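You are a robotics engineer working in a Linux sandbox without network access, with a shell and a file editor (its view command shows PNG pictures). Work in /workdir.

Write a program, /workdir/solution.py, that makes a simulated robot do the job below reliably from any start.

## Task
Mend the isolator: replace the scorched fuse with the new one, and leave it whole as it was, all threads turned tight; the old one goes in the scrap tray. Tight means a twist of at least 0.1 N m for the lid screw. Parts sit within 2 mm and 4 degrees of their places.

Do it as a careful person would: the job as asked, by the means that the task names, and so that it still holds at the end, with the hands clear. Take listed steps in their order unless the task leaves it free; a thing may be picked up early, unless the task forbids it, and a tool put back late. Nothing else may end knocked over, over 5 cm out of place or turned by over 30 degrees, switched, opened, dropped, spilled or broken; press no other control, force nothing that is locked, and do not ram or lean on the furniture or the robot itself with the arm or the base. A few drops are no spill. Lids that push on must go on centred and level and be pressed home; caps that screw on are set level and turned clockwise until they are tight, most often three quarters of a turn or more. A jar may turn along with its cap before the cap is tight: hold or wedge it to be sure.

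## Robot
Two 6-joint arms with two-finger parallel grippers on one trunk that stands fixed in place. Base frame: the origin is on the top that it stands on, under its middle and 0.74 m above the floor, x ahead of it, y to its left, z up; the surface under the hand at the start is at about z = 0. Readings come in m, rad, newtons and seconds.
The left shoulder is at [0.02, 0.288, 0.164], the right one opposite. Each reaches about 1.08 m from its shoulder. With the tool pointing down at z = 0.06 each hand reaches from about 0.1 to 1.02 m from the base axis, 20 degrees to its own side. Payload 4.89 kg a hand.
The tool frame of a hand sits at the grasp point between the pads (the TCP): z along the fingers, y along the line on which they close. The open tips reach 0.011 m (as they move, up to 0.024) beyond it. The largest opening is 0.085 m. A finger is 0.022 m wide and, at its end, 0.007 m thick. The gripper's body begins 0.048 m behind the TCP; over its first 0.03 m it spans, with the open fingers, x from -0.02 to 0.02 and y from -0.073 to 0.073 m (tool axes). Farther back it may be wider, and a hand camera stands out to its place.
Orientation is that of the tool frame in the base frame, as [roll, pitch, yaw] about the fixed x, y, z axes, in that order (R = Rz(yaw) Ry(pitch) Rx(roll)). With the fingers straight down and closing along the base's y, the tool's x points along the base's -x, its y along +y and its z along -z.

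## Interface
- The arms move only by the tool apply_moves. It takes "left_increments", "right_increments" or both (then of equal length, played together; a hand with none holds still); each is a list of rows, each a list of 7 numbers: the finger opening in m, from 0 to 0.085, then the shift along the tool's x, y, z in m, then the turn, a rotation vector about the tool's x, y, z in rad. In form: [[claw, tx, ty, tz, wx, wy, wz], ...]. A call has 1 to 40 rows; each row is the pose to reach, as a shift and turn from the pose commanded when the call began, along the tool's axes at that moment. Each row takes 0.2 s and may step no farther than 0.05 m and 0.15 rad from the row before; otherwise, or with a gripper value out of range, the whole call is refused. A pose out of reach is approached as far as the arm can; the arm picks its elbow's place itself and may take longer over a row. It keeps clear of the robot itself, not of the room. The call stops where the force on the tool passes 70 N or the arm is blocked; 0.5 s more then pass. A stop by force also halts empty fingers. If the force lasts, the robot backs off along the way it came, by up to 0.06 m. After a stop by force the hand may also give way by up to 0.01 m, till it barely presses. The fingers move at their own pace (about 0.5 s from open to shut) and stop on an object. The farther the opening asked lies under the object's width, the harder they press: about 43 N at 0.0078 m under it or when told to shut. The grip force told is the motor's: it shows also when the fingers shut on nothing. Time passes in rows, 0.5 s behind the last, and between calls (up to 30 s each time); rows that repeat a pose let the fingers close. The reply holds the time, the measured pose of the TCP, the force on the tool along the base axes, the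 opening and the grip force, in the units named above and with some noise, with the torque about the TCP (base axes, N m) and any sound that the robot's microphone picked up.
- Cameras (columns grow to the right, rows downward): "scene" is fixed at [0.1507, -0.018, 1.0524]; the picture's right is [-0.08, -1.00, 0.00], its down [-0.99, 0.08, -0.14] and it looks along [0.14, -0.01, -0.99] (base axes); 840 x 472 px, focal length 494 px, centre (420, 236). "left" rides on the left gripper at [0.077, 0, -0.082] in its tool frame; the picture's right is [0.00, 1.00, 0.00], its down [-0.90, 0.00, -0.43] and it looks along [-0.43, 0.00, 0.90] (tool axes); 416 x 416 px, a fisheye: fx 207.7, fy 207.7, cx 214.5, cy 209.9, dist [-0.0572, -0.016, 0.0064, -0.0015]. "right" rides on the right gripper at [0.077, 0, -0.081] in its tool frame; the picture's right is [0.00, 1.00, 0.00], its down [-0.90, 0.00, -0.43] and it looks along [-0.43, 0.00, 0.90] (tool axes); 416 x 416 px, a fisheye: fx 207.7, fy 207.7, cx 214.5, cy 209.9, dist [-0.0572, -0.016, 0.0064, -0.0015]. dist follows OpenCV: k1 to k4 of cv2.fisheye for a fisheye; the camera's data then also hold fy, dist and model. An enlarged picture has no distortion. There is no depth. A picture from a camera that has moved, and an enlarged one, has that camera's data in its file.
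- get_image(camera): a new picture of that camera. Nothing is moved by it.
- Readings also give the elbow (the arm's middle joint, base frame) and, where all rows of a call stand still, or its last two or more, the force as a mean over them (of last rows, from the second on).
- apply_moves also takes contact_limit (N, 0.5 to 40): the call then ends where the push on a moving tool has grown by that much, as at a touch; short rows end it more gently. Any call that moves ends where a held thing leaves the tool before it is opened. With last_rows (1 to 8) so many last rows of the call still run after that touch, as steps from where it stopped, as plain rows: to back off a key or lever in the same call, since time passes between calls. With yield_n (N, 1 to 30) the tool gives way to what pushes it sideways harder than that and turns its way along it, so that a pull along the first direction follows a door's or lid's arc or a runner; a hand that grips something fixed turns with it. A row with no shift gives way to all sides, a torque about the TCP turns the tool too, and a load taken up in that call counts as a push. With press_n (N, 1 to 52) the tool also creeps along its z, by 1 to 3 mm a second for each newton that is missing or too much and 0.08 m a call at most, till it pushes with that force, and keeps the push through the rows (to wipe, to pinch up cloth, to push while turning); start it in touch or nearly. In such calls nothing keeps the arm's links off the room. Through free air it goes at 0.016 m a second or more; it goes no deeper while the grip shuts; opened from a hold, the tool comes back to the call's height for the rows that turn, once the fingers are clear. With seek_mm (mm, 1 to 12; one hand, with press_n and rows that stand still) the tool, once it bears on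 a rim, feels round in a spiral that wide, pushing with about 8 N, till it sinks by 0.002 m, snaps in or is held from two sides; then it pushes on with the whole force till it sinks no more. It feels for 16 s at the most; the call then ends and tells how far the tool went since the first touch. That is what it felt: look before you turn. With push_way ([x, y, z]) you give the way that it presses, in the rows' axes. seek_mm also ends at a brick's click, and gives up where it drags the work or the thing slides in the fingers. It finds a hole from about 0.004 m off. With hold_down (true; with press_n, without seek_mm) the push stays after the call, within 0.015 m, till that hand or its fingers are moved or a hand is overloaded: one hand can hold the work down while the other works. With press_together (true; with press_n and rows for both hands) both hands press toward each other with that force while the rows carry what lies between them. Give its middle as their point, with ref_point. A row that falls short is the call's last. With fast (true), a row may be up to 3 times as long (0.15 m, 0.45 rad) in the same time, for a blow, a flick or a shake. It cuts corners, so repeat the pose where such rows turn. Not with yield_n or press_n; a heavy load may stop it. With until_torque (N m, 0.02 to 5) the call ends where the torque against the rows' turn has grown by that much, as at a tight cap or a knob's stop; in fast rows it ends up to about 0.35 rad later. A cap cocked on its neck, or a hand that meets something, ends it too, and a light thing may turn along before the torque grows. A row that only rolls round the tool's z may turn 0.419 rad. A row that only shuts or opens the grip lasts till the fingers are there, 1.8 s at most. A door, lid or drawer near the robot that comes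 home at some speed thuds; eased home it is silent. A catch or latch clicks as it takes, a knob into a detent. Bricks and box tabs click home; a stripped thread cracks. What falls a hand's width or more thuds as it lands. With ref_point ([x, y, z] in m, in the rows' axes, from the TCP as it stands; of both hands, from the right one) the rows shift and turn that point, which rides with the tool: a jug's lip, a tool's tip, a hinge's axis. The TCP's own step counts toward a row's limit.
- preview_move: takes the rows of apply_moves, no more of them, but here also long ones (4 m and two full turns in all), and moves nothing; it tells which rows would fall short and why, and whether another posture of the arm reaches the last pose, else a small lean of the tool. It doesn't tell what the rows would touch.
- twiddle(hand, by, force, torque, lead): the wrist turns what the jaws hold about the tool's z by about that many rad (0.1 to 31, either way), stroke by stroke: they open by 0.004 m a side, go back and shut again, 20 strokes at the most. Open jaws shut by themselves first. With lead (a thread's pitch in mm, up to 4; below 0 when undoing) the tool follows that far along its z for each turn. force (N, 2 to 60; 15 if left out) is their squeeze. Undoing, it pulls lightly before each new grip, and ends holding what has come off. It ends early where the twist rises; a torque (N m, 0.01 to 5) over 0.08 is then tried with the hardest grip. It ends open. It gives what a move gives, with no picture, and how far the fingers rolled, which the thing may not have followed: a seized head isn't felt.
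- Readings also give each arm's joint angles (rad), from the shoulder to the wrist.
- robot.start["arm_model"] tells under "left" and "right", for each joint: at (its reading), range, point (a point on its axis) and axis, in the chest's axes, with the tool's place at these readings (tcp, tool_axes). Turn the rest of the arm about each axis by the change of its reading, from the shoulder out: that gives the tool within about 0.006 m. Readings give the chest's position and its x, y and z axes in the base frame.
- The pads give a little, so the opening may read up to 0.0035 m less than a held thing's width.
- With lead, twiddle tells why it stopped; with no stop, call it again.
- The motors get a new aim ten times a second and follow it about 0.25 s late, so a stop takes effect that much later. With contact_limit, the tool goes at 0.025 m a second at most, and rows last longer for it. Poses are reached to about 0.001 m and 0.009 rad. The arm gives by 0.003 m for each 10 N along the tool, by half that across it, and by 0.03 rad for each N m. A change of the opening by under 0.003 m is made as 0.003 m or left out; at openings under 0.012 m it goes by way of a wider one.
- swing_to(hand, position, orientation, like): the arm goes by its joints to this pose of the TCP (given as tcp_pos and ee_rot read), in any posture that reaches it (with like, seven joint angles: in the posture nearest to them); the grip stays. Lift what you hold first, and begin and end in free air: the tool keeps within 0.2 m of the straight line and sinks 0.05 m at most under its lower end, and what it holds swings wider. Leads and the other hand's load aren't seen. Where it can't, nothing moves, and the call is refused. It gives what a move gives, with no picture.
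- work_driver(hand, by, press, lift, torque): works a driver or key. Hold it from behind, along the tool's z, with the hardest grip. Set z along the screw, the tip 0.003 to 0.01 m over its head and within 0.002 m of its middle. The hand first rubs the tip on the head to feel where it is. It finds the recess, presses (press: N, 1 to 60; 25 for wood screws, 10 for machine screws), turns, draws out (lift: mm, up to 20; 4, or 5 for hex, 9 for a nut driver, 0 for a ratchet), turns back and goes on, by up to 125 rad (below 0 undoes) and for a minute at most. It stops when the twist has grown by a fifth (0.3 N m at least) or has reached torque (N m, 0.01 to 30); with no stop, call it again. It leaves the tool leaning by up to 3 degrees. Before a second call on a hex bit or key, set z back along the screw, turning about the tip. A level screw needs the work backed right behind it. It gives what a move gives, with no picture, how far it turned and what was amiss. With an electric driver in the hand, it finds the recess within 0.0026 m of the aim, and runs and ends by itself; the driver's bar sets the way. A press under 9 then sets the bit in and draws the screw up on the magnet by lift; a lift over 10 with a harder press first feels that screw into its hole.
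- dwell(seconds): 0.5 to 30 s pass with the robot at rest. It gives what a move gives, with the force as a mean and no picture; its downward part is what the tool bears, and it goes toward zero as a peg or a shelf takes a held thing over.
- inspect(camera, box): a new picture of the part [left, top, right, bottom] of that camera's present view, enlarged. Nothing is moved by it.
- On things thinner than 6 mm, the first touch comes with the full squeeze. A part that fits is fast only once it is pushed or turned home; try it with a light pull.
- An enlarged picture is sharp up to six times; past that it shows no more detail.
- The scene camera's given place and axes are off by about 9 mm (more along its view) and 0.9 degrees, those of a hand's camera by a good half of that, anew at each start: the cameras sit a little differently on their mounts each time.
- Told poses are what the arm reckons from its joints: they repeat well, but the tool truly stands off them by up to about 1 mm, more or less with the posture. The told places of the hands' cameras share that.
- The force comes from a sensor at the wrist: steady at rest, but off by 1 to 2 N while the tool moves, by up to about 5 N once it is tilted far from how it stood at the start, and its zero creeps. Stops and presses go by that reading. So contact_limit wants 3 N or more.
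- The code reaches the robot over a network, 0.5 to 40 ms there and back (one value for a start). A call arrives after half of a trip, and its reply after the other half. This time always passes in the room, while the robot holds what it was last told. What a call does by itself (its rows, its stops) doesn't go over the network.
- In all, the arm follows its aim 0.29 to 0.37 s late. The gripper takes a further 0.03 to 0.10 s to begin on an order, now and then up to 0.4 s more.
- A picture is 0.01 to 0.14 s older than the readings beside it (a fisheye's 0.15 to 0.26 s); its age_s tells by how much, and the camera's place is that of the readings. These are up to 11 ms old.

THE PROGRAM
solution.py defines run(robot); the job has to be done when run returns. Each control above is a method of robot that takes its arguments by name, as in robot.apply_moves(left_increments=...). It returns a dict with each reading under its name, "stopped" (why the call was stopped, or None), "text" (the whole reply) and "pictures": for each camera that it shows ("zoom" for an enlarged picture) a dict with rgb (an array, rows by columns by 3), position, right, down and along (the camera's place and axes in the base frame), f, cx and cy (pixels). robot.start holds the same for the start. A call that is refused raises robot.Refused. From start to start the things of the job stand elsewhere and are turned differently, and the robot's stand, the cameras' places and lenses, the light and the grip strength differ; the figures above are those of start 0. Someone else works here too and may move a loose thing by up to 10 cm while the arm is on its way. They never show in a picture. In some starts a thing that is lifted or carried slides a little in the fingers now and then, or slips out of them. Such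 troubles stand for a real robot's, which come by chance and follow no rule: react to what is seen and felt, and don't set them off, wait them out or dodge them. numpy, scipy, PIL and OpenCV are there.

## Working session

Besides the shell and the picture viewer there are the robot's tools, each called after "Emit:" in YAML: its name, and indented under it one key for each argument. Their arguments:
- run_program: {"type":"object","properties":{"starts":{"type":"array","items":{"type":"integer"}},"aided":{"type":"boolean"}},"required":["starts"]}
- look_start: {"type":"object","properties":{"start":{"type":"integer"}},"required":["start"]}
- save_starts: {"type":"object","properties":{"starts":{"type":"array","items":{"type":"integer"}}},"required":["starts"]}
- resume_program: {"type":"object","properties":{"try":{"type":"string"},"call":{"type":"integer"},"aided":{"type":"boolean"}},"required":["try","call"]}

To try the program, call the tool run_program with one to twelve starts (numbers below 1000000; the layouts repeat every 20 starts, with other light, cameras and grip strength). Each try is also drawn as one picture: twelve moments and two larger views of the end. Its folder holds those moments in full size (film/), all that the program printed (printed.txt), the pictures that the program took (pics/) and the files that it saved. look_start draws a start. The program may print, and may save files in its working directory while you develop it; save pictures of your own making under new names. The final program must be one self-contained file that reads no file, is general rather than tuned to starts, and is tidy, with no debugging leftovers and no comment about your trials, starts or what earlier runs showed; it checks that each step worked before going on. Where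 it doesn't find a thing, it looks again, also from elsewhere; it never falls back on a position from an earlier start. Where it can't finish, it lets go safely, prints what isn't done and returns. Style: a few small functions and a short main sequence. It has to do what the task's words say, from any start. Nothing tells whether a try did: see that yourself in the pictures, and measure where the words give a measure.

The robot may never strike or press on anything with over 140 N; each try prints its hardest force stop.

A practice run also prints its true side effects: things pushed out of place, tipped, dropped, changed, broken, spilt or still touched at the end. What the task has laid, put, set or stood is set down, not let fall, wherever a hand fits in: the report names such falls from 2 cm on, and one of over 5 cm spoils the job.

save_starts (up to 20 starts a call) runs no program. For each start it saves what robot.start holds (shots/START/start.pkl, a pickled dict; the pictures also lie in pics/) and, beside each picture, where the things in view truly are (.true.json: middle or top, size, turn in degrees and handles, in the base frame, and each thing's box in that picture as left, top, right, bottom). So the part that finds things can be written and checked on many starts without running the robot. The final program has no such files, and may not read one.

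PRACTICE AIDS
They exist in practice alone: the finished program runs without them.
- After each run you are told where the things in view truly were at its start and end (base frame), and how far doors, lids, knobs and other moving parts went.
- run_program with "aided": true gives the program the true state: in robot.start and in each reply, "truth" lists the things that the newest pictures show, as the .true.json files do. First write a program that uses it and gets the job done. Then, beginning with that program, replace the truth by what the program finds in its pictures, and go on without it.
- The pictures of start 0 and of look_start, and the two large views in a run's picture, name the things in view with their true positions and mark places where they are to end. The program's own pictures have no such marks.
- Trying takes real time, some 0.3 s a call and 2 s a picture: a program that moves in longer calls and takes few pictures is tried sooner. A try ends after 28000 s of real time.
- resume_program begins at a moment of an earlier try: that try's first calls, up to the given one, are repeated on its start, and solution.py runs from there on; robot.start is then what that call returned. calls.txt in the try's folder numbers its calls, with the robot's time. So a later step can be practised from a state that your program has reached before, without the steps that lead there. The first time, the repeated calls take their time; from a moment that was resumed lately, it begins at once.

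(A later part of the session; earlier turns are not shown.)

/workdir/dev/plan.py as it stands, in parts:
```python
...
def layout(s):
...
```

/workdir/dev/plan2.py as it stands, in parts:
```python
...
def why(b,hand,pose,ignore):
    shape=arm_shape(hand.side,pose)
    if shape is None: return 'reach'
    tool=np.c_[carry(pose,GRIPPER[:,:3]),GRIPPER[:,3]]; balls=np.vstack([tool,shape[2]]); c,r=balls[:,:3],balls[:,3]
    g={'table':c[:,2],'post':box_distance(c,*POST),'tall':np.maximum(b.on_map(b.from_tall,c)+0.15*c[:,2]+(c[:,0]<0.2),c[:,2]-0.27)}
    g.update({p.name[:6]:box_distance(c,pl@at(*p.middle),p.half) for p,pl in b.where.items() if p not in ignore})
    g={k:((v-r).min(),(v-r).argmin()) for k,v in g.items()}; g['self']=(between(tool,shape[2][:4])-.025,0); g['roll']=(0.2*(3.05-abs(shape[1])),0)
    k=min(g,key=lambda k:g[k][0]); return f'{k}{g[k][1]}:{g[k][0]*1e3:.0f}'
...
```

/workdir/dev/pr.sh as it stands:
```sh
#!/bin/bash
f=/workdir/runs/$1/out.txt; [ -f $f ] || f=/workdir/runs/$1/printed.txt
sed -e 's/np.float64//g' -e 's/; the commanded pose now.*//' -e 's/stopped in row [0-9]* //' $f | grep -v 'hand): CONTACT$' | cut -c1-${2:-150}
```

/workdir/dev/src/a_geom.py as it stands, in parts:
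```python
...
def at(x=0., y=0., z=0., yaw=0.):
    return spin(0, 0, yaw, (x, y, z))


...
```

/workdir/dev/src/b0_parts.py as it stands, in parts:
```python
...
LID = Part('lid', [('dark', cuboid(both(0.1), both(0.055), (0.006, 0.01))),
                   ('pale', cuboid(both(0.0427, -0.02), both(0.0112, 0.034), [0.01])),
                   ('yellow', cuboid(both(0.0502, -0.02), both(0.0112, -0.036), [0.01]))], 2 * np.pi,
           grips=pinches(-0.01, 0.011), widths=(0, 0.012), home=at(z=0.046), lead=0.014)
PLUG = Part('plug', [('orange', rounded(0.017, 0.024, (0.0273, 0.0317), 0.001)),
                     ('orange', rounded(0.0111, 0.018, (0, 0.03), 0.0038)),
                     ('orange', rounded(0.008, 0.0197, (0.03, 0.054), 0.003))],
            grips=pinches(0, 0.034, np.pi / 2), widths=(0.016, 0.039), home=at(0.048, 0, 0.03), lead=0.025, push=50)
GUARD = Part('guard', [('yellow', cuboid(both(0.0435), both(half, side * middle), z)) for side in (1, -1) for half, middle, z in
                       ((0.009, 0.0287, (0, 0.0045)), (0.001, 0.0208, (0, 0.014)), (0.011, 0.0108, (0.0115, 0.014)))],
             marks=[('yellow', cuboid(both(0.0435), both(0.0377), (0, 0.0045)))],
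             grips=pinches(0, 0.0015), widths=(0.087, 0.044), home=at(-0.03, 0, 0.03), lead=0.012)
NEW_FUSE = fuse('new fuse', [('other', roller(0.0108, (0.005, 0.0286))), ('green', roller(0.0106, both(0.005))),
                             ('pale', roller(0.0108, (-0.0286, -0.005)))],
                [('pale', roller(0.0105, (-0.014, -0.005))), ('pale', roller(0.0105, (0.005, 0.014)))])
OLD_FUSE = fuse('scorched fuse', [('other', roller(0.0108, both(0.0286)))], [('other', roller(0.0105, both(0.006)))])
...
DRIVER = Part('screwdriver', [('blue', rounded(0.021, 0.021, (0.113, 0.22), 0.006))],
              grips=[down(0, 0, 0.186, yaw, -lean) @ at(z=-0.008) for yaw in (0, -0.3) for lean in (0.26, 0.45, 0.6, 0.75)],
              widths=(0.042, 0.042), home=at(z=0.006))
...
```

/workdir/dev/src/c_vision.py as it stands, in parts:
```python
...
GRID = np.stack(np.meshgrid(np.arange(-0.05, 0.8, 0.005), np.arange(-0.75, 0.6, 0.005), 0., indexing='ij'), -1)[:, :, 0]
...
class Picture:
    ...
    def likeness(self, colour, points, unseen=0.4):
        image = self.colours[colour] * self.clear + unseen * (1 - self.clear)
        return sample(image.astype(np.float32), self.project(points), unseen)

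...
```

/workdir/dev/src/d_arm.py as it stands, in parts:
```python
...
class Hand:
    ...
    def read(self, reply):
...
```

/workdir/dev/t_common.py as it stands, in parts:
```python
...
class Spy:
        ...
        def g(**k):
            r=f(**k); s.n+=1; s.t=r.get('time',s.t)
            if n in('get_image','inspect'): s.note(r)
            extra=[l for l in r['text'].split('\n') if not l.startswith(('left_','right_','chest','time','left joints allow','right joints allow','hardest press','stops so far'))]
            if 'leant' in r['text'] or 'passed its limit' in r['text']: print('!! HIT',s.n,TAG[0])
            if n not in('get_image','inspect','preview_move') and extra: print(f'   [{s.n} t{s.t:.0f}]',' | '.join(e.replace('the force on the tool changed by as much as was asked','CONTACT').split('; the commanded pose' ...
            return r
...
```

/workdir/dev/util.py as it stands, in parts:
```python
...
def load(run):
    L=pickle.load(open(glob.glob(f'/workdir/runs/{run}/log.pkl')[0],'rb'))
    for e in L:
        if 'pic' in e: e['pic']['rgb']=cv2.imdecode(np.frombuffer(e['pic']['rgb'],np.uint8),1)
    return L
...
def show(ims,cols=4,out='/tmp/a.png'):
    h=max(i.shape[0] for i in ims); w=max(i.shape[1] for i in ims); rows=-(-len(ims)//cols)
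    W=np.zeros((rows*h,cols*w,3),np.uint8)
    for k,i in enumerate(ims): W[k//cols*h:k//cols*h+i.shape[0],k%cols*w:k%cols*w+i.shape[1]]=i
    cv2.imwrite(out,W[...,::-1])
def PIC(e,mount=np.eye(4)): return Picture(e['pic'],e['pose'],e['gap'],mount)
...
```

```bash
cd /workdir/dev && ./pr.sh 031_start4 220 | tail -40; ls ../runs/031_start11 ../runs/031_start11/film; cat util.py plan.py plan2.py v2.py
```

```text
== find the things 0 0
   spot lid (array([ 0.1776, -0.1686,  0.046 ]), (-103.00000000000004)) 0.796745310192579
   spot screwdriver in its block (array([ 0.203, -0.512,  0.   ]), (96.0)) 0.8858706456485957
   cal [ 0.1113 -0.3205 -0.1573] [2.7406 0.1    2.0655] 0.23710536116488967
   spot screwdriver in its block (array([ 0.201, -0.51 ,  0.   ]), (97.49999999999999)) 0.8683493985028161
   spot scrap tray (array([0.32, 0.08, 0.  ]), (91.99999999999999)) 0.9616521701426706
   spot new fuse (array([ 0.3732, -0.2797,  0.    ]), (145.99999999999997)) 0.9026314004776311
== pull the plug 26 52
   sight lid [0.1902 0.0596] [0.04 0.77 0.78]
grasp        [33 t68] r p[ 0.1663 -0.2137  0.088 ] F[ 0.6 -0.2  0.8] M[0.01 0.07 0.08] gap 0.016
   bias plug [-0.8144  0.2401  0.8036] 0.61
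hold touch   [40 t81] l p[ 0.1857 -0.1263  0.0979] F[ 0.8 -0.8  0. ] M[ 0.01  0.14 -0.09] gap 0.0
    [-0.3121  0.2179  3.0919]
   [42 t85] heard: pop
   gauge plug [0.97 0.95 0.95] [-0.  -0.1 -0.1] [-0.  -0.1 -0.2]
   settled [ 0.6921  0.2304 13.5033]
   touched [ 0.0921 -0.0696 -0.1967] [-0.1  0.3  0.7]
== undo the lid screws 57 110
!! tight -1.0 0.02 [ 0.2145 -0.4307  0.2783]
Traceback (most recent call last):
  File "solution.py", line 1132, in run
    try: main(SPY)
         ~~~~^^^^^
  File "solution.py", line 1144, in main
    print('==',name,SPY.n,round(SPY.t)); tag(name); step(b,*args)
                                                    ~~~~^^^^^^^^^
  File "solution.py", line 1061, in work_screws
    take(bench, DRIVER)
    ~~~~^^^^^^^^^^^^^^^
  File "solution.py", line 862, in take
    grasp(bench, part)
    ~~~~~^^^^^^^^^^^^^
  File "solution.py", line 810, in grasp
    place = visit(bench, part, lambda place: place @ best_grip(bench, part, place) @ at(z=-0.11))
  File "solution.py", line 731, in visit
    bench.travel(bench.right, view(place))
    ~~~~~~~~~~~~^^^^^^^^^^^^^^^^^^^^^^^^^^
  File "solution.py", line 642, in travel
    raise Failed('the way is blocked')
<run_path>.Failed: the way is blocked
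../runs/031_start11:
calls.txt
film
film.png
log.pkl
out.txt
pics
printed.txt
solution.py

../runs/031_start11/film:
00_0s.png
01_28s.png
02_56s.png
03_93s.png
04_122s.png
05_159s.png
06_197s.png
07_246s.png
08_304s.png
09_419s.png
10_525s.png
11_631s.png
import glob,pickle,sys
src=''.join(open(f).read() for f in sorted(glob.glob('/workdir/dev/src/*.py')))
src='\n'.join(l for l in src.split('\n') if '#DEV' not in l)
exec(compile(src,'core','exec'))
PARTS={p.name:p for p in list(globals().values()) if isinstance(p,Part)}
np.set_printoptions(precision=4, suppress=True, linewidth=200)
def load(run):
    L=pickle.load(open(glob.glob(f'/workdir/runs/{run}/log.pkl')[0],'rb'))
    for e in L:
        if 'pic' in e: e['pic']['rgb']=cv2.imdecode(np.frombuffer(e['pic']['rgb'],np.uint8),1)
    return L
def truths(L):
    T={}
    for e in L:
        for t in e.get('truth') or []: T[t['name']]=t
    return T
def tpose(t,z=0): return at(*t['centre'][:2],z,np.radians(t['yaw']))
def ortho(pic,pose,z,hx,hy,res=0.00025,grid=0.01):
    xs,ys=np.arange(-hx,hx,res),np.arange(hy,-hy,-res); X,Y=np.meshgrid(xs,ys)
    u=pic.project(carry(pose,np.dstack([X,Y,np.full_like(X,z)]))).astype(np.float32)
    im=cv2.remap(pic.data['rgb'],u,None,cv2.INTER_LINEAR)
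    if grid:
        for g in np.arange(-0.3,0.3,grid):
            c=(255,0,255) if abs(g/0.05-round(g/0.05))<1e-3 else (0,255,255)
            for h in np.arange(-0.3,0.3,grid):
                cv2.circle(im,(int(round((g+hx)/res)),int(round((hy-h)/res))),2 if abs(h)<1e-6 else 1,c,-1)
    return im
def show(ims,cols=4,out='/tmp/a.png'):
    h=max(i.shape[0] for i in ims); w=max(i.shape[1] for i in ims); rows=-(-len(ims)//cols)
    W=np.zeros((rows*h,cols*w,3),np.uint8)
    for k,i in enumerate(ims): W[k//cols*h:k//cols*h+i.shape[0],k%cols*w:k%cols*w+i.shape[1]]=i
    cv2.imwrite(out,W[...,::-1])
def PIC(e,mount=np.eye(4)): return Picture(e['pic'],e['pose'],e['gap'],mount)
def draw(pic,patches,pose,k=2,reach=2.5):
    im=cv2.resize(pic.data['rgb'],None,fx=k,fy=k,interpolation=cv2.INTER_CUBIC)
    m=cv2.resize(pic.clear,None,fx=k,fy=k)<0.5; im[m]=im[m]*0.7+np.array([0,0,70])
    if pose is None: return im
    rim,n,g=edges(pic,patches,pose,reach)
    if not len(rim): return im
    err=misfit(pic,pose,rim,n,g); tol=max(1.2,0.0006*pic.pixels_per_metre(pose[:3,3]))
    for u,e in zip(pic.project(carry(pose,rim)),err):
        cv2.circle(im,tuple(int(round(((v+.5)*k-.5)*8)) for v in u),10,(0,255,0) if abs(e)<tol else (255,0,255),-1,cv2.LINE_AA,3)
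    return im
def label(im,t): cv2.putText(im,t,(4,14),cv2.FONT_HERSHEY_SIMPLEX,0.5,(255,255,0),1,cv2.LINE_AA); return im
def wire(p,patches,pose,size=500):
    im=cv2.resize(p.data['rgb'],(size,size),interpolation=cv2.INTER_CUBIC); k=size/p.rgb.shape[0]
    for c,pts in patches:
        h=cv2.convexHull((((p.project(carry(pose,pts))+.5)*k-.5)*8).astype(np.int32)); cv2.polylines(im,[h],True,(255,0,255),1,cv2.LINE_AA,3)
    return im
def dimfit(make,n0,views,steps,rounds=((8,3),(5,3),(3,3),(2.5,3))):
    """make(n)->patches; views: list of (pic, n->pose). Gauss-Newton on support distances."""
    n=np.array(n0,float); steps=np.array(steps,float)
    for reach,its in rounds:
        M=[]
        for p,pl in views:
            pa=make(n); ms=[]
            hull=[p.project(carry(pl(n),q)) for _,q in pa]
            rim,nr,g=edges(p,pa,pl(n),reach); ok=np.isfinite(g); rim,nr,g=rim[ok],nr[ok],g[ok]
            u=p.project(carry(pl(n),rim)); d=np.array([np.abs((h@nr.T).max(0)-(u*nr).sum(1))+ 99*np.array([abs(cv2.pointPolygonTest(cv2.convexHull(h.astype(np.float32)),(float(a),float(b)),True))>1.5 for a,b in u]) for h in hull])
            idx=d.argmin(0); M.append((u,nr,g,idx))
        def sd(h,u):
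            H=cv2.convexHull(h.astype(np.float32))[:,0].astype(float); e=np.roll(H,-1,0)-H; N=e[:,::-1]*[1,-1]/(norm(e,axis=1,keepdims=True)+1e-9)
            return ((u[:,None]-H)*N).sum(-1).max(1)
        def err(v):
            out=[]; pa=make(v)
            for (p,pl),(u,nr,g,idx) in zip(views,M):
                e=u+nr*(g-(u*nr).sum(1))[:,None]; r=np.zeros(len(u))
                for k,(_,q) in enumerate(pa):
                    if (idx==k).any(): r[idx==k]=sd(p.project(carry(pl(v),q)),e[idx==k])
                out.append(r/(1+(r/(reach/3))**2)**.5)
            return np.r_[np.concatenate(out),(v-n0)/steps*0.1]
        for _ in range(its):
            e0=err(n); J=np.array([(err(n+np.eye(len(n))[i]*steps[i]*0.2)-err(n-np.eye(len(n))[i]*steps[i]*0.2))/0.4 for i in range(len(n))]).T
            n=n-steps*np.linalg.lstsq(J,e0,rcond=None)[0]
    print('median',np.median(np.abs(err(n))),len(e0)); return n
exec(open('util.py').read())
import json
class R: pass
def layout(s):
    T={}
    for f in glob.glob(f'/workdir/shots/{s}/**/*.true.json',recursive=True):
        d=json.load(open(f))
        for t in (d if isinstance(d,list) else d.get('things',[])): T[t['name']]=t
    for r in glob.glob(f'/workdir/runs/*_start{s}/log.pkl'):
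        for e in pickle.load(open(r,'rb'))[:10]:
            for t in e.get('truth') or []: T.setdefault(t['name'],t)
    r=R(); r.start=pickle.load(open(f'/workdir/shots/{s}/start.pkl','rb')); b=Bench(r); b.left.pose=REST['left']
    note(b,LID,tpose(T['isolator lid'],0.046))
    if 'tool block' in T: note(b,DOCK,tpose(T['tool block']))
    note(b,NEW_FUSE,tpose(T['new fuse'])); note(b,TRAY,tpose(T['scrap tray']))
    lf=tpose(T['leaflet']); b.from_tall=np.float32(np.maximum(box_distance(GRID.reshape(-1,3),lf,np.array([.18,.075,1])),0).reshape(GRID.shape[:2]))
    return b,T
if __name__=='__main__':
  for s in range(20):
    b,T=layout(s); out=[]
    for part in (PLUG,DRIVER,LID,GUARD,OLD_FUSE,NEW_FUSE):
        if part not in b.where: out.append('?'); continue
        pl=b.where[part]
        try:
            g=best_grip(b,part,pl); c=min(b.clearance(b.right,q,[part]) for q in (pl@g,pl@g@at(z=-.11),raised(pl@g,.08)))
            out.append(f"{part.name[:4]} {c*1e3:3.0f} L{np.arcsin((at(yaw=-heading(g))@g)[0,2])*-1:.2f} k{skew(g):.1f} w{part.width(g)*1e3:.0f}".replace('L-0.00','').replace('L0.00','').replace('k0.0','').replace('k-0.0',''))
        except Failed as e: out.append(part.name+' FAIL')
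        if part in b.fitted: b.fitted.discard(part); del b.where[part]
    print(s,' | '.join(out))
__name__='x'; exec(open('plan.py').read())
def why(b,hand,pose,ignore):
    shape=arm_shape(hand.side,pose)
    if shape is None: return 'reach'
    tool=np.c_[carry(pose,GRIPPER[:,:3]),GRIPPER[:,3]]; balls=np.vstack([tool,shape[2]]); c,r=balls[:,:3],balls[:,3]
    g={'table':c[:,2],'post':box_distance(c,*POST),'tall':np.maximum(b.on_map(b.from_tall,c)+0.15*c[:,2]+(c[:,0]<0.2),c[:,2]-0.27)}
    g.update({p.name[:6]:box_distance(c,pl@at(*p.middle),p.half) for p,pl in b.where.items() if p not in ignore})
    g={k:((v-r).min(),(v-r).argmin()) for k,v in g.items()}; g['self']=(between(tool,shape[2][:4])-.025,0); g['roll']=(0.2*(3.05-abs(shape[1])),0)
    k=min(g,key=lambda k:g[k][0]); return f'{k}{g[k][1]}:{g[k][0]*1e3:.0f}'
for s in (2,7,12,15,16):
    b,T=layout(s)
    for p in (PLUG,LID,GUARD,OLD_FUSE): b.fitted.discard(p); del b.where[p]
    pl=b.where[NEW_FUSE]; print(s,'fuse',pl[:2,3],T['new fuse']['yaw'],'driver',b.where[DRIVER][:2,3],'box',b.where[BOX][:2,3],T['isolator lid']['yaw'],'leaflet',T['leaflet']['centre'][:2])
    print('   ',[why(b,b.right,pl@g,[NEW_FUSE]) for g in NEW_FUSE.grips])
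exec(open('util.py').read())
import sys
L=load(sys.argv[1]); last={}
for i,e in enumerate(L):
    for t in e.get('truth') or []:
        if any(k in t['name'] for k in ('screw ','bar','shaft','lid screw')) and 'stand' not in t['name']: continue
        c=np.r_[t['centre'],t.get('yaw',0)/2000] if 'centre' in t else None
        if c is None: continue
        if t['name'] in last and np.abs(c-last[t['name']]).max()>0.0025 and (len(sys.argv)<3 or any(k in t['name'] for k in sys.argv[2].split(','))): print(i,e['tag'][:20],'|',t['name'],last[t['name']][:3],'->',c[:3],t.get('yaw'),t.get('tilt'),'hand',e['pose'][:3,3])
        last[t['name']]=c
```

```bash
cd /workdir/dev && python3 v2.py 031_start11; cat ../runs/031_start11/printed.txt | tail -5; ./pr.sh 031_start11 200 | sed -n '/== undo/,/== take the lid/p'; ./pr.sh 031_start13 200 | sed -n '/== tighten/,/== press the plug/p'
```

```text
12 pull the plug | orange service plug [ 0.268 -0.143  0.057] -> [ 0.129 -0.151  0.088] -60.0 0 hand [ 0.1302 -0.1504  0.1185]
13 undo the lid screws | orange service plug [ 0.129 -0.151  0.088] -> [ 0.129 -0.15   0.027] -60.0 0 hand [ 0.269  -0.4524  0.3053]
15 undo the lid screws | electric cross screwdriver [ 0.271 -0.485  0.159] -> [ 0.299 -0.099  0.288] 90.0 1 hand [ 0.2997 -0.1038  0.3283]
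16 undo the lid screws | electric cross screwdriver [ 0.299 -0.099  0.288] -> [ 0.282 -0.167  0.239] 30.0 0 hand [ 0.2791 -0.1695  0.2798]
18 undo the lid screws | electric cross screwdriver [ 0.282 -0.167  0.239] -> [ 0.282 -0.165  0.215] 30.0 1 hand [ 0.2788 -0.1681  0.2553]
20 undo the lid screws | electric cross screwdriver [ 0.282 -0.165  0.215] -> [ 0.207 -0.036  0.238] 60.0 1 hand [ 0.2052 -0.0391  0.2782]
22 undo the lid screws | electric cross screwdriver [ 0.207 -0.036  0.238] -> [ 0.206 -0.037  0.215] 60.0 0 hand [ 0.2046 -0.0401  0.2555]
24 undo the lid screws | electric cross screwdriver [ 0.206 -0.037  0.215] -> [ 0.268 -0.463  0.25 ] -92.0 1 hand [ 0.2684 -0.4592  0.2928]
26 undo the lid screws | electric cross screwdriver [ 0.268 -0.463  0.25 ] -> [ 0.273 -0.465  0.229] -91.0 1 hand [ 0.2729 -0.4608  0.2714]
28 take the lid off | electric cross screwdriver [ 0.273 -0.465  0.229] -> [ 0.272 -0.483  0.159] -91.0 1 hand [ 0.2398 -0.0923  0.1912]
30 take the lid off | isolator lid [ 0.244 -0.102  0.059] -> [ 0.41  -0.069  0.074] -60.0 0 hand [ 0.4058 -0.0607  0.0952]
31 take the guard off | isolator lid [ 0.41  -0.069  0.074] -> [ 0.411 -0.068  0.013] -60.0 0 hand [ 0.2295 -0.0766  0.1654]
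33 take the guard off | yellow fuse guard [ 0.229 -0.076  0.037] -> [0.468 0.112 0.067] -60.0 0 hand [0.4699 0.1101 0.0859]
34 put the scorched fus | yellow fuse guard [0.468 0.112 0.067] -> [0.468 0.111 0.007] -60.0 0 hand [ 0.2309 -0.0769  0.1528]
36 put the scorched fus | scorched fuse [ 0.229 -0.076  0.028] -> [0.319 0.133 0.144] -88.0 0 hand [0.3202 0.1325 0.1602]
37 put the scorched fus | scorched fuse [0.319 0.133 0.144] -> [0.32  0.135 0.075] -88.0 0 hand [0.322  0.1345 0.0907]
38 press the new fuse i | scorched fuse [0.32  0.135 0.075] -> [0.32  0.136 0.015] -88.0 0 hand [ 0.2402 -0.0941  0.1754]
40 press the new fuse i | electric cross screwdriver [ 0.272 -0.483  0.159] -> [ 0.268 -0.481  0.159] -169.0 2 hand [ 0.4477 -0.3503  0.026 ]
41 press the new fuse i | new fuse [ 0.447 -0.35   0.011] -> [ 0.228 -0.077  0.088] 120.0 1 hand [ 0.229  -0.0769  0.1035]
42 put the guard back | new fuse [ 0.228 -0.077  0.088] -> [ 0.229 -0.076  0.027] 121.0 0 hand [ 0.2392 -0.0942  0.175 ]
44 put the guard back | yellow fuse guard [0.468 0.111 0.007] -> [0.506 0.146 0.007] -61.0 0 hand [0.4703 0.1105 0.1358]
48 put the guard back | yellow fuse guard [0.505 0.146 0.007] -> [ 0.229 -0.076  0.099] -60.0 0 hand [ 0.2301 -0.077   0.1173]
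49 put the lid back | yellow fuse guard [ 0.229 -0.076  0.099] -> [ 0.229 -0.075  0.037] -60.0 0 hand [ 0.2398 -0.094   0.1749]
52 put the lid back | isolator lid [ 0.41  -0.069  0.013] -> [ 0.244 -0.101  0.123] -60.0 0 hand [ 0.2403 -0.0929  0.1449]
53 tighten the lid scre | isolator lid [ 0.244 -0.101  0.123] -> [ 0.244 -0.102  0.059] -60.0 0 hand [ 0.2717 -0.4551  0.3055]
55 tighten the lid scre | electric cross screwdriver [ 0.268 -0.481  0.159] -> [ 0.3   -0.099  0.288] 0.0 0 hand [ 0.3005 -0.1026  0.3292]
56 tighten the lid scre | electric cross screwdriver [ 0.3   -0.099  0.288] -> [ 0.283 -0.167  0.238] -59.0 0 hand [ 0.2806 -0.1685  0.2789]
58 tighten the lid scre | electric cross screwdriver [ 0.283 -0.167  0.238] -> [ 0.282 -0.166  0.215] -60.0 0 hand [ 0.2794 -0.1675  0.2558]
60 tighten the lid scre | electric cross screwdriver [ 0.282 -0.166  0.215] -> [ 0.283 -0.166  0.24 ] -60.0 0 hand [ 0.2806 -0.1679  0.2804]
62 tighten the lid scre | electric cross screwdriver [ 0.283 -0.166  0.24 ] -> [ 0.282 -0.165  0.215] -60.0 0 hand [ 0.2798 -0.1671  0.2556]
64 tighten the lid scre | electric cross screwdriver [ 0.282 -0.165  0.215] -> [ 0.299 -0.1    0.288] 0.0 0 hand [ 0.3    -0.1033  0.3287]
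65 tighten the lid scre | electric cross screwdriver [ 0.299 -0.1    0.288] -> [ 0.282 -0.165  0.239] -60.0 1 hand [ 0.2796 -0.1672  0.2794]
67 tighten the lid scre | electric cross screwdriver [ 0.281 -0.165  0.239] -> [ 0.283 -0.165  0.215] -60.0 0 hand [ 0.2807 -0.1676  0.2556]
69 tighten the lid scre | electric cross screwdriver [ 0.283 -0.165  0.215] -> [ 0.282 -0.165  0.239] -60.0 0 hand [ 0.2799 -0.1673  0.2799]
71 tighten the lid scre | electric cross screwdriver [ 0.282 -0.165  0.239] -> [ 0.282 -0.165  0.215] -60.0 1 hand [ 0.2799 -0.1669  0.2561]
['== tighten the lid screws 282 441'] ['choose -0.011 [ 0.4475 -0.3552  0.1365]', 'choose -0.01 [ 0.4478 -0.3509  0.1365]', 'HIT 211 press the new fuse in', 'HIT 212 press the new fuse in', 'choose 0.01 [ 0.2393 -0.0944  0.145 ]'] <run_path>.Failed: a lid screw does not turn
== undo the lid screws 54 102
   sight screwdriver [ 4.1067 -0.6754] [1.03 0.73 0.97]
grasp        [61 t116] r p[ 0.2707 -0.4813  0.1994] F[ 0.5  0.3 -0.5] M[-0.09  0.05 -0.02] gap 0.0422
   bias screwdriver [-0.4621  0.2926  0.7474] 0.93
   gauge screwdriver [0.65 0.93 0.93] [0.5 0.6 0. ] [ 3.4 -1.8  1.4]
   [71 t143] heard: click
bar          [71 t143] l p[ 0.2774 -0.0956  0.2357] F[2.9 0.7 6.1] M[ 0.63  0.17 -0.22] gap 0.0853
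   sight lid [-0.7072  0.3242] [-0.12  0.79  0.95]
   gauge screwdriver [0.93 0.92 0.8 ] [-0.7  0.7 -0.1] [ 6.6 -5.2  3.3]
   tip touch [ 0.0125  0.1098 -0.7304]
   tip [1.0369 2.4504 0.0127] 0.69
   sight lid [-0.0269  0.1105] [0.01 0.76 0.95]
   touch [0.0375 0.333  2.0538]
   run [-0.3654  0.3761  2.2605] [ 0.5 -0.6  7.8] [-0.07  0.31  0.01]
   run [-0.2097  0.7763  3.4694] [-0.3 -0.7  8.2] [0.02 0.16 0.  ]
   run [-0.0313  0.6712  4.8689] [-0.1 -0.6 10.1] [-0.06  0.29 -0.01]
   run [0.2687 0.7712 5.6689] [-0.2 -0.9  7.4] [-0.04  0.21  0.  ]
   run [0.2687 0.7712 5.6689] [1.3 0.  5.5] [0.09 0.02 0.01]
   run [0.6978 0.9745 5.6781] [ 0.5 -0.5  6.6] [0.   0.08 0.  ]
   sight lid [-0.6654 -0.9629] [-0.07  0.61  0.8 ]
   gauge screwdriver [0.1  0.93 0.93] [ 1.2 -0.2  0.2] [ 3.9 -2.4  1.4]
   tip touch [-0.5556  0.1687 -0.215 ]
   tip [0.7925 0.5692 0.0026] 0.81
   sight lid [-0.139   0.4727] [0.01 0.7  0.86]
   touch [-0.2648 -0.1758  1.7835]
   run [-0.2648 -0.2758  1.1835] [ 0.9 -2.2  8. ] [-0.04  0.38  0.12]
   run [-0.4607 -0.344   2.4806] [ 0.5 -2.3  8.7] [-0.04  0.33  0.1 ]
   run [-0.2648  0.0242  4.1835] [ 1.  -2.4  8.9] [-0.1   0.41  0.11]
   run [0.024  0.3621 4.8898] [ 0.4 -0.4  6.6] [0.04 0.04 0.02]
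   run [0.2147 0.1652 4.5007] [ 0.8 -1.1  7.3] [0.07 0.18 0.06]
   run [0.3188 0.197  4.4968] [ 0.7 -1.5  5.1] [0.09 0.21 0.08]
   sight tool block [ 4.1258 -1.9835] [1.05 0.76 0.96]
   gauge screwdriver [0.09 0.93 0.93] [2.6 1.7 0.9] [ 5.8 -0.7  2.4]
   tip touch [ 0.3126 -0.8985 -0.3929]
   tip [-0.4759 -3.4532  0.0445] 0.5
   sight tool block [-0.2682 -0.0802] [-0.02  0.75  0.96]
   stow [-0.0311 -0.7666  6.798 ] [ 0.1  0.3 -3.4]
== take the lid off 127 212
== tighten the lid screws 258 410
   sight screwdriver [-1.5478  0.6704] [-0.28  0.78  0.97]
grasp        [267 t427] r p[ 0.3765 -0.4579  0.1999] F[0.  0.2 0.2] M[-0.04 -0.01  0.  ] gap 0.042
   bias screwdriver [-0.5285  0.3259  1.5208] 0.93
   gauge screwdriver [0.93 0.93 0.93] [-0.4 -0.1 -0.1] [-0.3 -0.3 -0.1]
   [277 t452] heard: click
bar          [277 t452] l p[ 0.3224 -0.0957  0.2348] F[-2.4 -0.6  0.3] M[0.23 0.01 0.04] gap 0.0851
   sight lid [ 0.1244 -0.3146] [-0.02  0.58  0.76]
   gauge screwdriver [0.93 0.93 0.62] [-0.4  0.1 -0. ] [-1.6 -1.3 -0.9]
   tip touch [0.5765 0.4194 0.0448]
   tip [1.3349 1.7555 0.0166] 0.81
   sight lid [0.4527 0.3489] [-0.    0.51  0.76]
   touch [ 0.0756 -0.902   7.3754]
   run [-0.4866  0.4638  4.9728] [-1.1 -0.5  4.3] [-0.03  0.07  0.04]
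   run [-0.1978  0.2376  4.2743] [-0.9 -0.3  5.3] [-0.05  0.02  0.02]
   run [-0.0981  0.3419  3.1743] [-0.9 -0.5  5.6] [-0.06  0.04  0.03]
   run [-0.5332  0.2466  2.5708] [-1.  -0.7  5. ] [-0.08  0.05  0.04]
   run [-0.4332  0.2466  1.6708] [-0.9 -0.7  5.2] [-0.1   0.11  0.03]
   run [-0.5931  0.3069  0.9734] [-1.  -0.4  5.7] [-0.12  0.04  0.13]
   [299 t480] heard: click
   run [-0.6298  0.1353  0.87  ] [ 0.3 -0.2  7. ] [-0.12  0.12  0.54]
   sight lid [-0.1813 -0.6872] [-0.36  0.79  0.81]
   gauge screwdriver [0.92 0.94 0.75] [0.3 0.  0. ] [ 8.2 -5.4  3.4]
   tip touch [ 1.0769 -0.1217 -0.1169]
   tip [ 0.3979 -0.6663  0.0018] 0.81
   sight lid [-0.2401 -0.2465] [0.03 0.78 0.85]
   touch [-0.7013  0.5508  6.1077]
   run [-0.6249  0.7574  5.6033] [-1.3  0.2  5.4] [0.02 0.18 0.04]
   run [-0.925   0.476   4.6969] [-1.4 -0.6  6.7] [-0.1   0.2   0.03]
   run [-0.7013  0.8632  3.8028] [-1.7  0.2  5.1] [0.03 0.22 0.02]
   run [-0.7485  0.7514  3.1047] [-1.   0.7  5.2] [0.04 0.15 0.03]
   run [-0.9013  0.7508  2.2077] [-1.5  0.3  5.6] [0.09 0.2  0.01]
   run [-0.7797  1.0348  1.1058] [-0.4 -1.4  8.2] [0.08 0.22 0.81]
   [318 t501] heard: click
   run [-0.5562  1.042   1.1058] [-1.5  0.3  5.9] [0.07 0.22 0.38]
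   sight tool block [-0.2466  0.1805] [-0.03  0.68  0.96]
   gauge screwdriver [0.93 0.93 0.93] [1.1 0.2 0.3] [ 3.1 -0.9  1.1]
   tip touch [-0.0138  0.0314  0.194 ]
   tip [-0.0123  0.9616  0.0049] 0.81
   sight tool block [-0.0409  0.0512] [0.01 0.64 0.96]
   stow [0.9524 0.1668 6.8158] [-0.6 -0.5 -3.1]
== press the plug home 335 523
```

View /workdir/runs/031_start11/film.png

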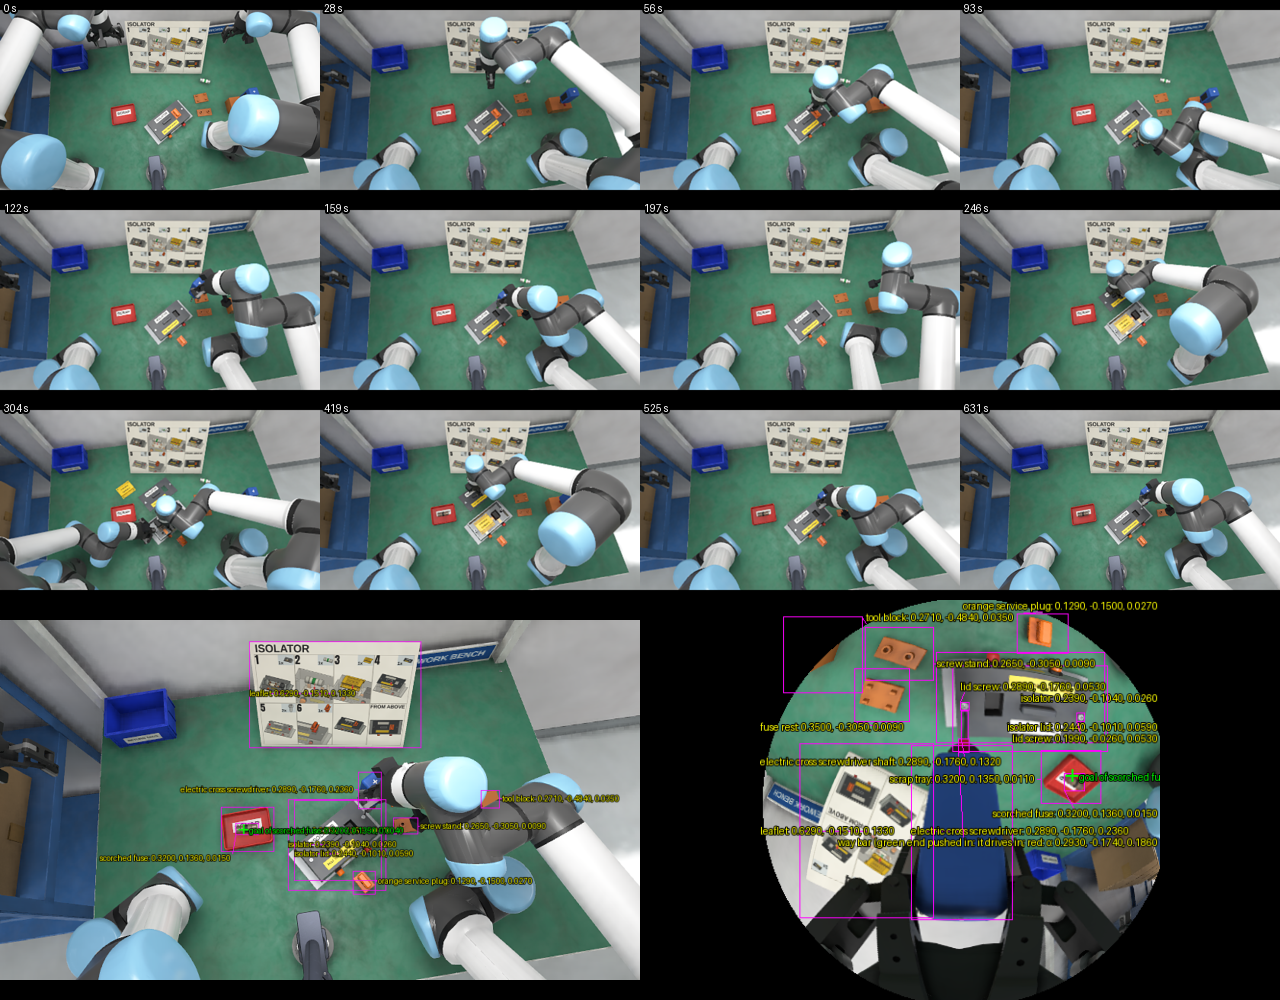

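```bash
cd /workdir/dev && cat > p3.py <<'EOF'
__name__='x'; exec(open('plan.py').read())
exec(open('plan2.py').read().split('for s in')[0].split('\n',1)[1])
def realmap(b,run):
    L=load(run); W=[e for e in L if e['pic']['rgb'].shape[0]==416 and e['pic'].get('model')=='fisheye'][:6]
    pictures=[PIC(e,e['mount']) for e in W[3:6]]
    taken = np.uint8(np.max([picture.likeness('green', GRID, 0) for picture in pictures], axis=0) < 0.5)
    large = cv2.morphologyEx(taken, cv2.MORPH_OPEN, np.ones((35, 35), np.uint8))
    tall = cv2.dilate(large, np.ones((9, 9), np.uint8)) * taken * (GRID[..., 0] > 0.37)
    b.free, b.from_tall = (0.005 * cv2.distanceTransform(np.uint8(1 - m), cv2.DIST_L2, 5) for m in (taken, tall))
    return pictures,taken,tall
if 1:
  ims=[]
  for s in (11,12,15,16):
    b,T=layout(s)
    for p in (PLUG,LID,GUARD,OLD_FUSE): b.fitted.discard(p); del b.where[p]
    pl=b.where[NEW_FUSE]; print(s,'fuse',pl[:2,3],T['new fuse']['yaw'],'driver',b.where[DRIVER][:2,3],'leaflet',T['leaflet'])
    print('   ',[why(b,b.right,pl@g,[NEW_FUSE]) for g in NEW_FUSE.grips])
    true=b.from_tall==0
    P,taken,tall=realmap(b,f'031_start{s}')
    print('   ',[why(b,b.right,pl@g,[NEW_FUSE]) for g in NEW_FUSE.grips])
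    print('   ',[why(b,b.right,pl@g@at(z=-.11),[NEW_FUSE]) for g in NEW_FUSE.grips])
    im=np.uint8(np.dstack([taken*120+tall*120,true*200,taken*120]))[::-1,::-1]
    ims.append(cv2.resize(im,None,fx=2,fy=2,interpolation=0))
  show(ims,2)
EOF
python3 p3.py
```

```text
11 fuse [ 0.448 -0.35 ] 66.0 driver [ 0.271 -0.485] leaflet {'name': 'leaflet', 'centre': [0.629, -0.151, 0.133], 'size': [0.42, 0.193, 0.265], 'yaw': -99.0, 'tilt': 0, 'foot_top_z': [0.0, 0.265], 'box': [3, 135, 195, 328]}
    ['screwd18:-9', 'tall1:24', 'screwd18:-32', 'tall20:7', 'screwd18:-33', 'tall20:-12', 'screwd18:-9', 'screwd18:-32', 'tall0:24', 'screwd18:-33', 'tall20:7', 'screwd19:-56', 'screwd18:-12', 'screwd18:-36', 'roll0:21', 'screwd18:-15', 'tall1:9', 'screwd16:-1', 'screwd18:-12', 'tall0:23', 'screwd18:-36', 'tall0:9', 'screwd18:-15', 'tall0:4']
    ['screwd18:-9', 'tall1:-0', 'screwd18:-32', 'tall20:-14', 'screwd18:-33', 'tall20:-31', 'screwd18:-9', 'screwd18:-32', 'tall0:-0', 'screwd18:-33', 'tall20:-14', 'screwd19:-56', 'screwd18:-12', 'screwd18:-36', 'tall2:3', 'screwd18:-15', 'tall1:-14', 'screwd16:-1', 'screwd18:-12', 'tall2:3', 'screwd18:-36', 'tall0:-14', 'screwd18:-15', 'tall0:-23']
    ['tall1:29', 'tall1:2', 'screwd4:65', 'tall1:-7', 'screwd4:49', 'tall20:-24', 'tall0:29', 'tall4:64', 'tall0:2', 'screwd3:51', 'tall0:-7', 'screwd3:31', 'roll0:32', 'screwd18:49', 'tall1:-5', 'screwd18:34', 'tall1:-3', 'reach', 'tall0:44', 'tall0:-5', 'screwd18:49', 'tall0:-3', 'screwd18:34', 'tall0:2']
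12 fuse [ 0.373 -0.189] 30.0 driver [ 0.245 -0.432] leaflet {'name': 'leaflet', 'centre': [0.689, -0.122, 0.133], 'size': [0.42, 0.193, 0.265], 'yaw': -90.0, 'tilt': 0, 'foot_top_z': [0.0, 0.265], 'box': [0, 188, 183, 355]}
    ['isolat0:5', 'isolat0:1', 'screwd18:-33', 'isolat0:-5', 'reach', 'isolat0:-16', 'isolat1:5', 'screwd18:-33', 'isolat1:1', 'reach', 'isolat4:-9', 'reach', 'isolat1:-1', 'isolat1:-4', 'isolat1:7', 'isolat1:-10', 'isolat1:12', 'isolat1:-21', 'isolat0:-1', 'isolat0:7', 'isolat0:-4', 'isolat0:12', 'isolat0:-10', 'isolat0:18']
    ['isolat0:5', 'isolat0:1', 'screwd18:-33', 'isolat0:-5', 'reach', 'isolat0:-16', 'isolat1:5', 'screwd18:-33', 'isolat1:1', 'reach', 'isolat4:-9', 'reach', 'isolat1:-1', 'isolat1:-4', 'isolat1:7', 'isolat1:-10', 'isolat1:12', 'isolat1:-21', 'isolat0:-1', 'isolat0:7', 'isolat0:-4', 'isolat0:12', 'isolat0:-10', 'isolat0:18']
    ['table5:99', 'table5:99', 'screwd18:51', 'tall20:36', 'reach', 'tall20:-24', 'roll0:30', 'roll0:48', 'roll0:17', 'reach', 'roll0:8', 'reach', 'table5:99', 'table5:99', 'screwd18:96', 'post19:78', 'table5:99', 'post19:48', 'table5:99', 'screwd18:96', 'table5:99', 'table5:99', 'post19:78', 'table5:99']
15 fuse [ 0.422 -0.352] -177.0 driver [ 0.422 -0.46 ] leaflet {'name': 'leaflet', 'centre': [0.598, -0.131, 0.133], 'size': [0.42, 0.193, 0.265], 'yaw': -97.0, 'tilt': 0, 'foot_top_z': [0.0, 0.265], 'box': [3, 128, 192, 366]}
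    ['tool b0:-8', 'tool b0:-5', 'tool b0:-10', 'reach', 'tool b0:-3', 'reach', 'tool b1:-8', 'tool b1:-10', 'tool b1:-5', 'tool b1:-3', 'reach', 'tall20:-8', 'tool b0:21', 'screwd20:-35', 'isolat4:21', 'screwd3:-65', 'isolat4:-1', 'screwd3:-36', 'screwd4:-26', 'screwd4:12', 'screwd20:-35', 'tall1:26', 'screwd3:-65', 'isolat2:17']
    ['tool b0:-8', 'tool b0:-5', 'tool b0:-10', 'reach', 'tall20:-23', 'reach', 'tool b1:-8', 'tool b1:-10', 'tool b1:-5', 'tall20:-23', 'reach', 'tall20:-36', 'tall0:13', 'screwd20:-35', 'tall0:4', 'screwd3:-65', 'isolat4:-1', 'screwd3:-36', 'screwd4:-26', 'tall1:4', 'screwd20:-35', 'tall1:4', 'screwd3:-65', 'tall1:4']
    ['screwd0:17', 'screwd0:29', 'tall1:-2', 'reach', 'tall4:-8', 'reach', 'screwd1:17', 'tall0:-2', 'screwd1:29', 'tall0:-7', 'reach', 'tall2:-17', 'tall0:30', 'screwd2:-31', 'tall0:21', 'screwd2:-48', 'tall0:28', 'screwd4:-35', 'screwd4:-26', 'tall1:21', 'screwd2:-31', 'tall1:28', 'screwd2:-48', 'tall1:31']
16 fuse [ 0.101 -0.041] -80.0 driver [ 0.212 -0.454] leaflet {'name': 'leaflet', 'centre': [0.528, -0.07, 0.133], 'size': [0.42, 0.193, 0.265], 'yaw': -90.0, 'tilt': 0, 'foot_top_z': [0.0, 0.265], 'box': [5, 95, 263, 232]}
    ['post20:-34', 'post4:-8', 'post19:-51', 'reach', 'post19:-84', 'reach', 'post20:-34', 'post19:-51', 'post0:-1', 'post19:-84', 'reach', 'post0:-47', 'post20:-34', 'post4:-24', 'post20:-50', 'post4:-7', 'post0:-51', 'isolat2:13', 'post20:-34', 'post20:-50', 'isolat4:14', 'post1:-51', 'isolat4:-19', 'post1:-56']
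    ['post20:-34', 'post4:-8', 'post19:-51', 'reach', 'post19:-84', 'reach', 'post20:-34', 'post19:-51', 'post0:-1', 'post19:-84', 'reach', 'post0:-47', 'post20:-34', 'post4:-24', 'post20:-50', 'post4:-7', 'post0:-51', 'isolat2:13', 'post20:-34', 'post20:-50', 'isolat4:14', 'post1:-51', 'isolat4:-19', 'post1:-56']
    ['post20:-34', 'post4:-3', 'post19:-82', 'post4:33', 'post19:-37', 'self0:-65', 'post20:-34', 'post19:-82', 'post0:31', 'post19:-37', 'self0:29', 'post4:-3', 'post20:-34', 'post4:-9', 'post0:-57', 'post4:50', 'post0:-49', 'tall18:26', 'post20:-34', 'post1:-57', 'post19:33', 'post1:-49', 'isolat4:73', 'post1:-21']
```

View /tmp/a.png

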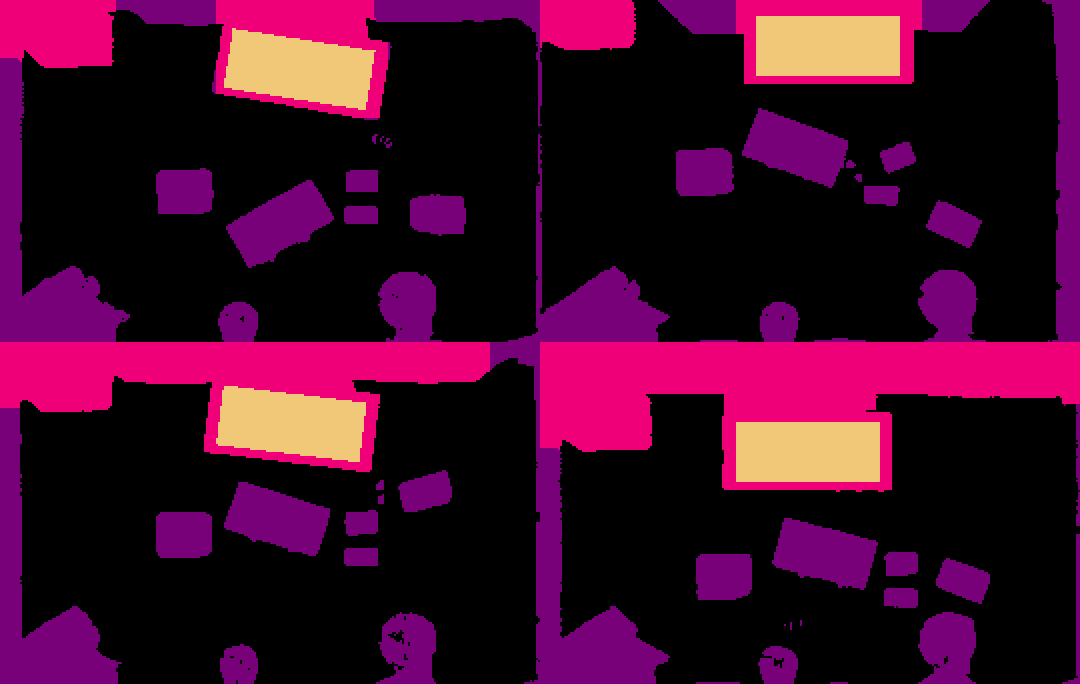

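```bash
cd /workdir/dev && for r in 030_start5 031_start12 031_start14; do echo "#### $r"; ./pr.sh $r 200 | grep -v '^  File\|^    ' | tail -9; tail -4 ../runs/$r/calls.txt | cut -c1-330; done; echo; python3 v2.py 031_start10 isolator; ./pr.sh 031_start10 | grep -B6 -A3 '!!'
```

```text
#### 030_start5
== pull the plug 25 50
   sight lid [-0.0539 -0.0043] [-0.01  0.71  0.78]
grasp        [33 t65] r p[ 0.3848 -0.1314  0.0875] F[ 1.1 -2.2  1.3] M[-0.02 -0.03  0.01] gap 0.0161
   bias plug [-0.4607  0.1813  0.1832] 0.61
hold touch   [40 t78] l p[ 0.3343 -0.0568  0.0977] F[-0.5  0.2  1.7] M[ 0.04 -0.01  0.07] gap 0.0
   [42 t82] heard: pop
   [47 t93] (right hand): the held thing left the tool
Traceback (most recent call last):
<run_path>.Lost: the plug slipped out of the fingers
44 84.9 s apply_moves
45 89.8 s apply_moves
46 91.5 s apply_moves
47 92.8 s apply_moves
#### 031_start12
   stow [ 0.6604 -0.2829  6.9384] [-0.2  0.7 -2.9]
== press the plug home 377 589
   sight lid [-0.0501  0.2308] [-0.06  0.91  0.91]
   sight plug [-0.2081 -0.2665] [-0.02  1.    0.98]
grasp        [388 t610] r p[ 0.3098 -0.0105  0.0582] F[-0.1  0.4  0.9] M[-0.04 -0.02  0.03] gap 0.0161
   bias plug [-0.1766  0.0596  0.8221] 0.89
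   [390 t612] (right hand): the held thing left the tool
Traceback (most recent call last):
<run_path>.Lost: the plug slipped out of the fingers
387 608.6 s apply_moves
388 610.1 s apply_moves
389 610.1 s inspect
390 611.7 s apply_moves
#### 031_start14
== take the guard off 148 254
   sight isolator [ 0.5181 -1.146 ] [-0.05  0.73  0.87]
grasp        [156 t268] r p[ 0.3186 -0.0611  0.0556] F[-0.9 -0.1  0.3] M[ 0.03 -0.16  0.01] gap 0.0439
   bias guard [-1.0573 -0.1269  0.6702] 0.9
!! choose 0.008 [0.19   0.1101 0.0256]
   gauge guard [0.61 0.76 0.72] [-0.1  0.6  0.4] [-0.1  0.6  0.5]
   [162 t277] (right hand): the held thing left the tool
Traceback (most recent call last):
<run_path>.Lost: the guard slipped out of the fingers
159 272.1 s apply_moves
160 275.2 s apply_moves
161 275.2 s inspect
162 276.6 s apply_moves

30 take the lid off | isolator lid [ 0.237 -0.09   0.059] -> [ 0.45  -0.071  0.073] -106.0 0 hand [ 0.4532 -0.0607  0.0949]
31 take the guard off | isolator lid [ 0.45  -0.071  0.073] -> [ 0.45  -0.07   0.013] -105.0 0 hand [ 0.2279 -0.0622  0.1657]
49 put the lid back | isolator lid [ 0.45  -0.07   0.013] -> [ 0.237 -0.091  0.122] -70.0 0 hand [ 0.2334 -0.0823  0.1442]
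50 put the lid back | isolator [ 0.231 -0.092  0.026] -> [ 0.232 -0.103  0.036] -71.0 5 hand [ 0.2335 -0.0808  0.1489]
50 put the lid back | isolator lid [ 0.237 -0.091  0.122] -> [ 0.237 -0.089  0.127] -71.0 29 hand [ 0.2335 -0.0808  0.1489]
51 put the lid back | isolator [ 0.232 -0.103  0.036] -> [ 0.231 -0.1    0.026] -71.0 0 hand [ 0.4487 -0.0725  0.0969]
51 put the lid back | isolator lid [ 0.237 -0.089  0.127] -> [ 0.449 -0.07   0.073] -106.0 4 hand [ 0.4487 -0.0725  0.0969]
52 put the lid back | isolator lid [ 0.449 -0.07   0.073] -> [ 0.451 -0.069  0.013] -105.0 0 hand [ 0.2339 -0.0825  0.175 ]
56 put the lid back | isolator lid [ 0.45  -0.069  0.013] -> [ 0.238 -0.1    0.124] -71.0 0 hand [ 0.235  -0.0905  0.1459]
57 tighten the lid scre | isolator lid [ 0.238 -0.1    0.124] -> [ 0.237 -0.098  0.059] -71.0 0 hand [ 0.2495 -0.4374  0.3063]
   bias guard [0.1136 0.2266 0.0676] 0.94
   gauge guard [0.88 0.92 0.92] [ 0.   0.6 -0.1] [ 0.   0.6 -0.1]
   settled [ 0.0978 -0.7866 15.897 ]
   touched [0.0834 0.6809 0.0999] [ 0.2 -0.4  1.3]
   pressed [-0.0087  0.7383  0.0014] [-3.9 -5.1 13.7]
== put the lid back 244 392
!! choose 0.01 [ 0.2344 -0.0817  0.145 ]
   sight isolator [-0.4839  0.1352] [0.   0.89 0.89]
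   sight lid [-0.1696 -0.235 ] [0.03 0.76 0.71]
grasp        [254 t406] r p[ 0.4525 -0.0605  0.0349] F[-0.2  0.1  1.9] M[-0.36  0.03  0.01] gap 0.0122
   bias lid [-0.8751 -0.2597 -0.152 ] 0.98
   gauge lid [0.67 0.85 0.88] [-0.4 -0.1  0. ] [-0.4 -0.1  0. ]
   settled [ 0.3483  0.3873 17.7498]
   touched [0.5958 1.0087 4.8201] [1.8 1.1 0.5]
   pressed [0.0437 0.202  2.0896] [0.7 1.4 6.1]
!! short [0.2296 0.3603 6.9996]
   gauge lid [0.   0.   0.76] [ 0.  1. -0.] [  5.6  -1.3 -28.9]
   gauge lid [0.43 0.73 0.74] [ 1.5 -1.  -4.3] [ 1.5 -0.9 -4.3]
   settled [-0.7769  0.0788 14.5368]
--
   gauge screwdriver [0.94 0.94 0.94] [ 0.1 -0.   0. ] [-2.1  1.5 -0.9]
   tip touch [ 0.7648 -0.3347 -0.111 ]
   tip [0.3044 0.663  0.0027] 0.79
   sight tool block [-0.4798  0.3221] [0.05 0.64 0.96]
   stow [ 0.6489 -0.0621  7.4088] [ 0.5  0.4 -3. ]
== press the plug home 386 601
!! choose 0.01 [ 0.233  -0.0887  0.145 ]
   sight lid [0.6145 0.5097] [-0.26  0.92  0.91]
   sight plug [-0.4454  0.7102] [-0.17  1.    0.98]
grasp        [397 t622] r p[ 0.3497 -0.029   0.0584] F[0.6 0.2 1. ] M[-0.03  0.02  0.02] gap 0.016
```

```bash
cd /workdir/dev && cat ends.py; python3 ends.py 030_start5 031_start12 031_start14
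```

```text
import cv2,sys,numpy as np
ims=[cv2.imread(f'/workdir/runs/{r}/film.png')[600:1000] for r in sys.argv[1:]]
cv2.imwrite('/tmp/a.png',np.vstack(ims))
```

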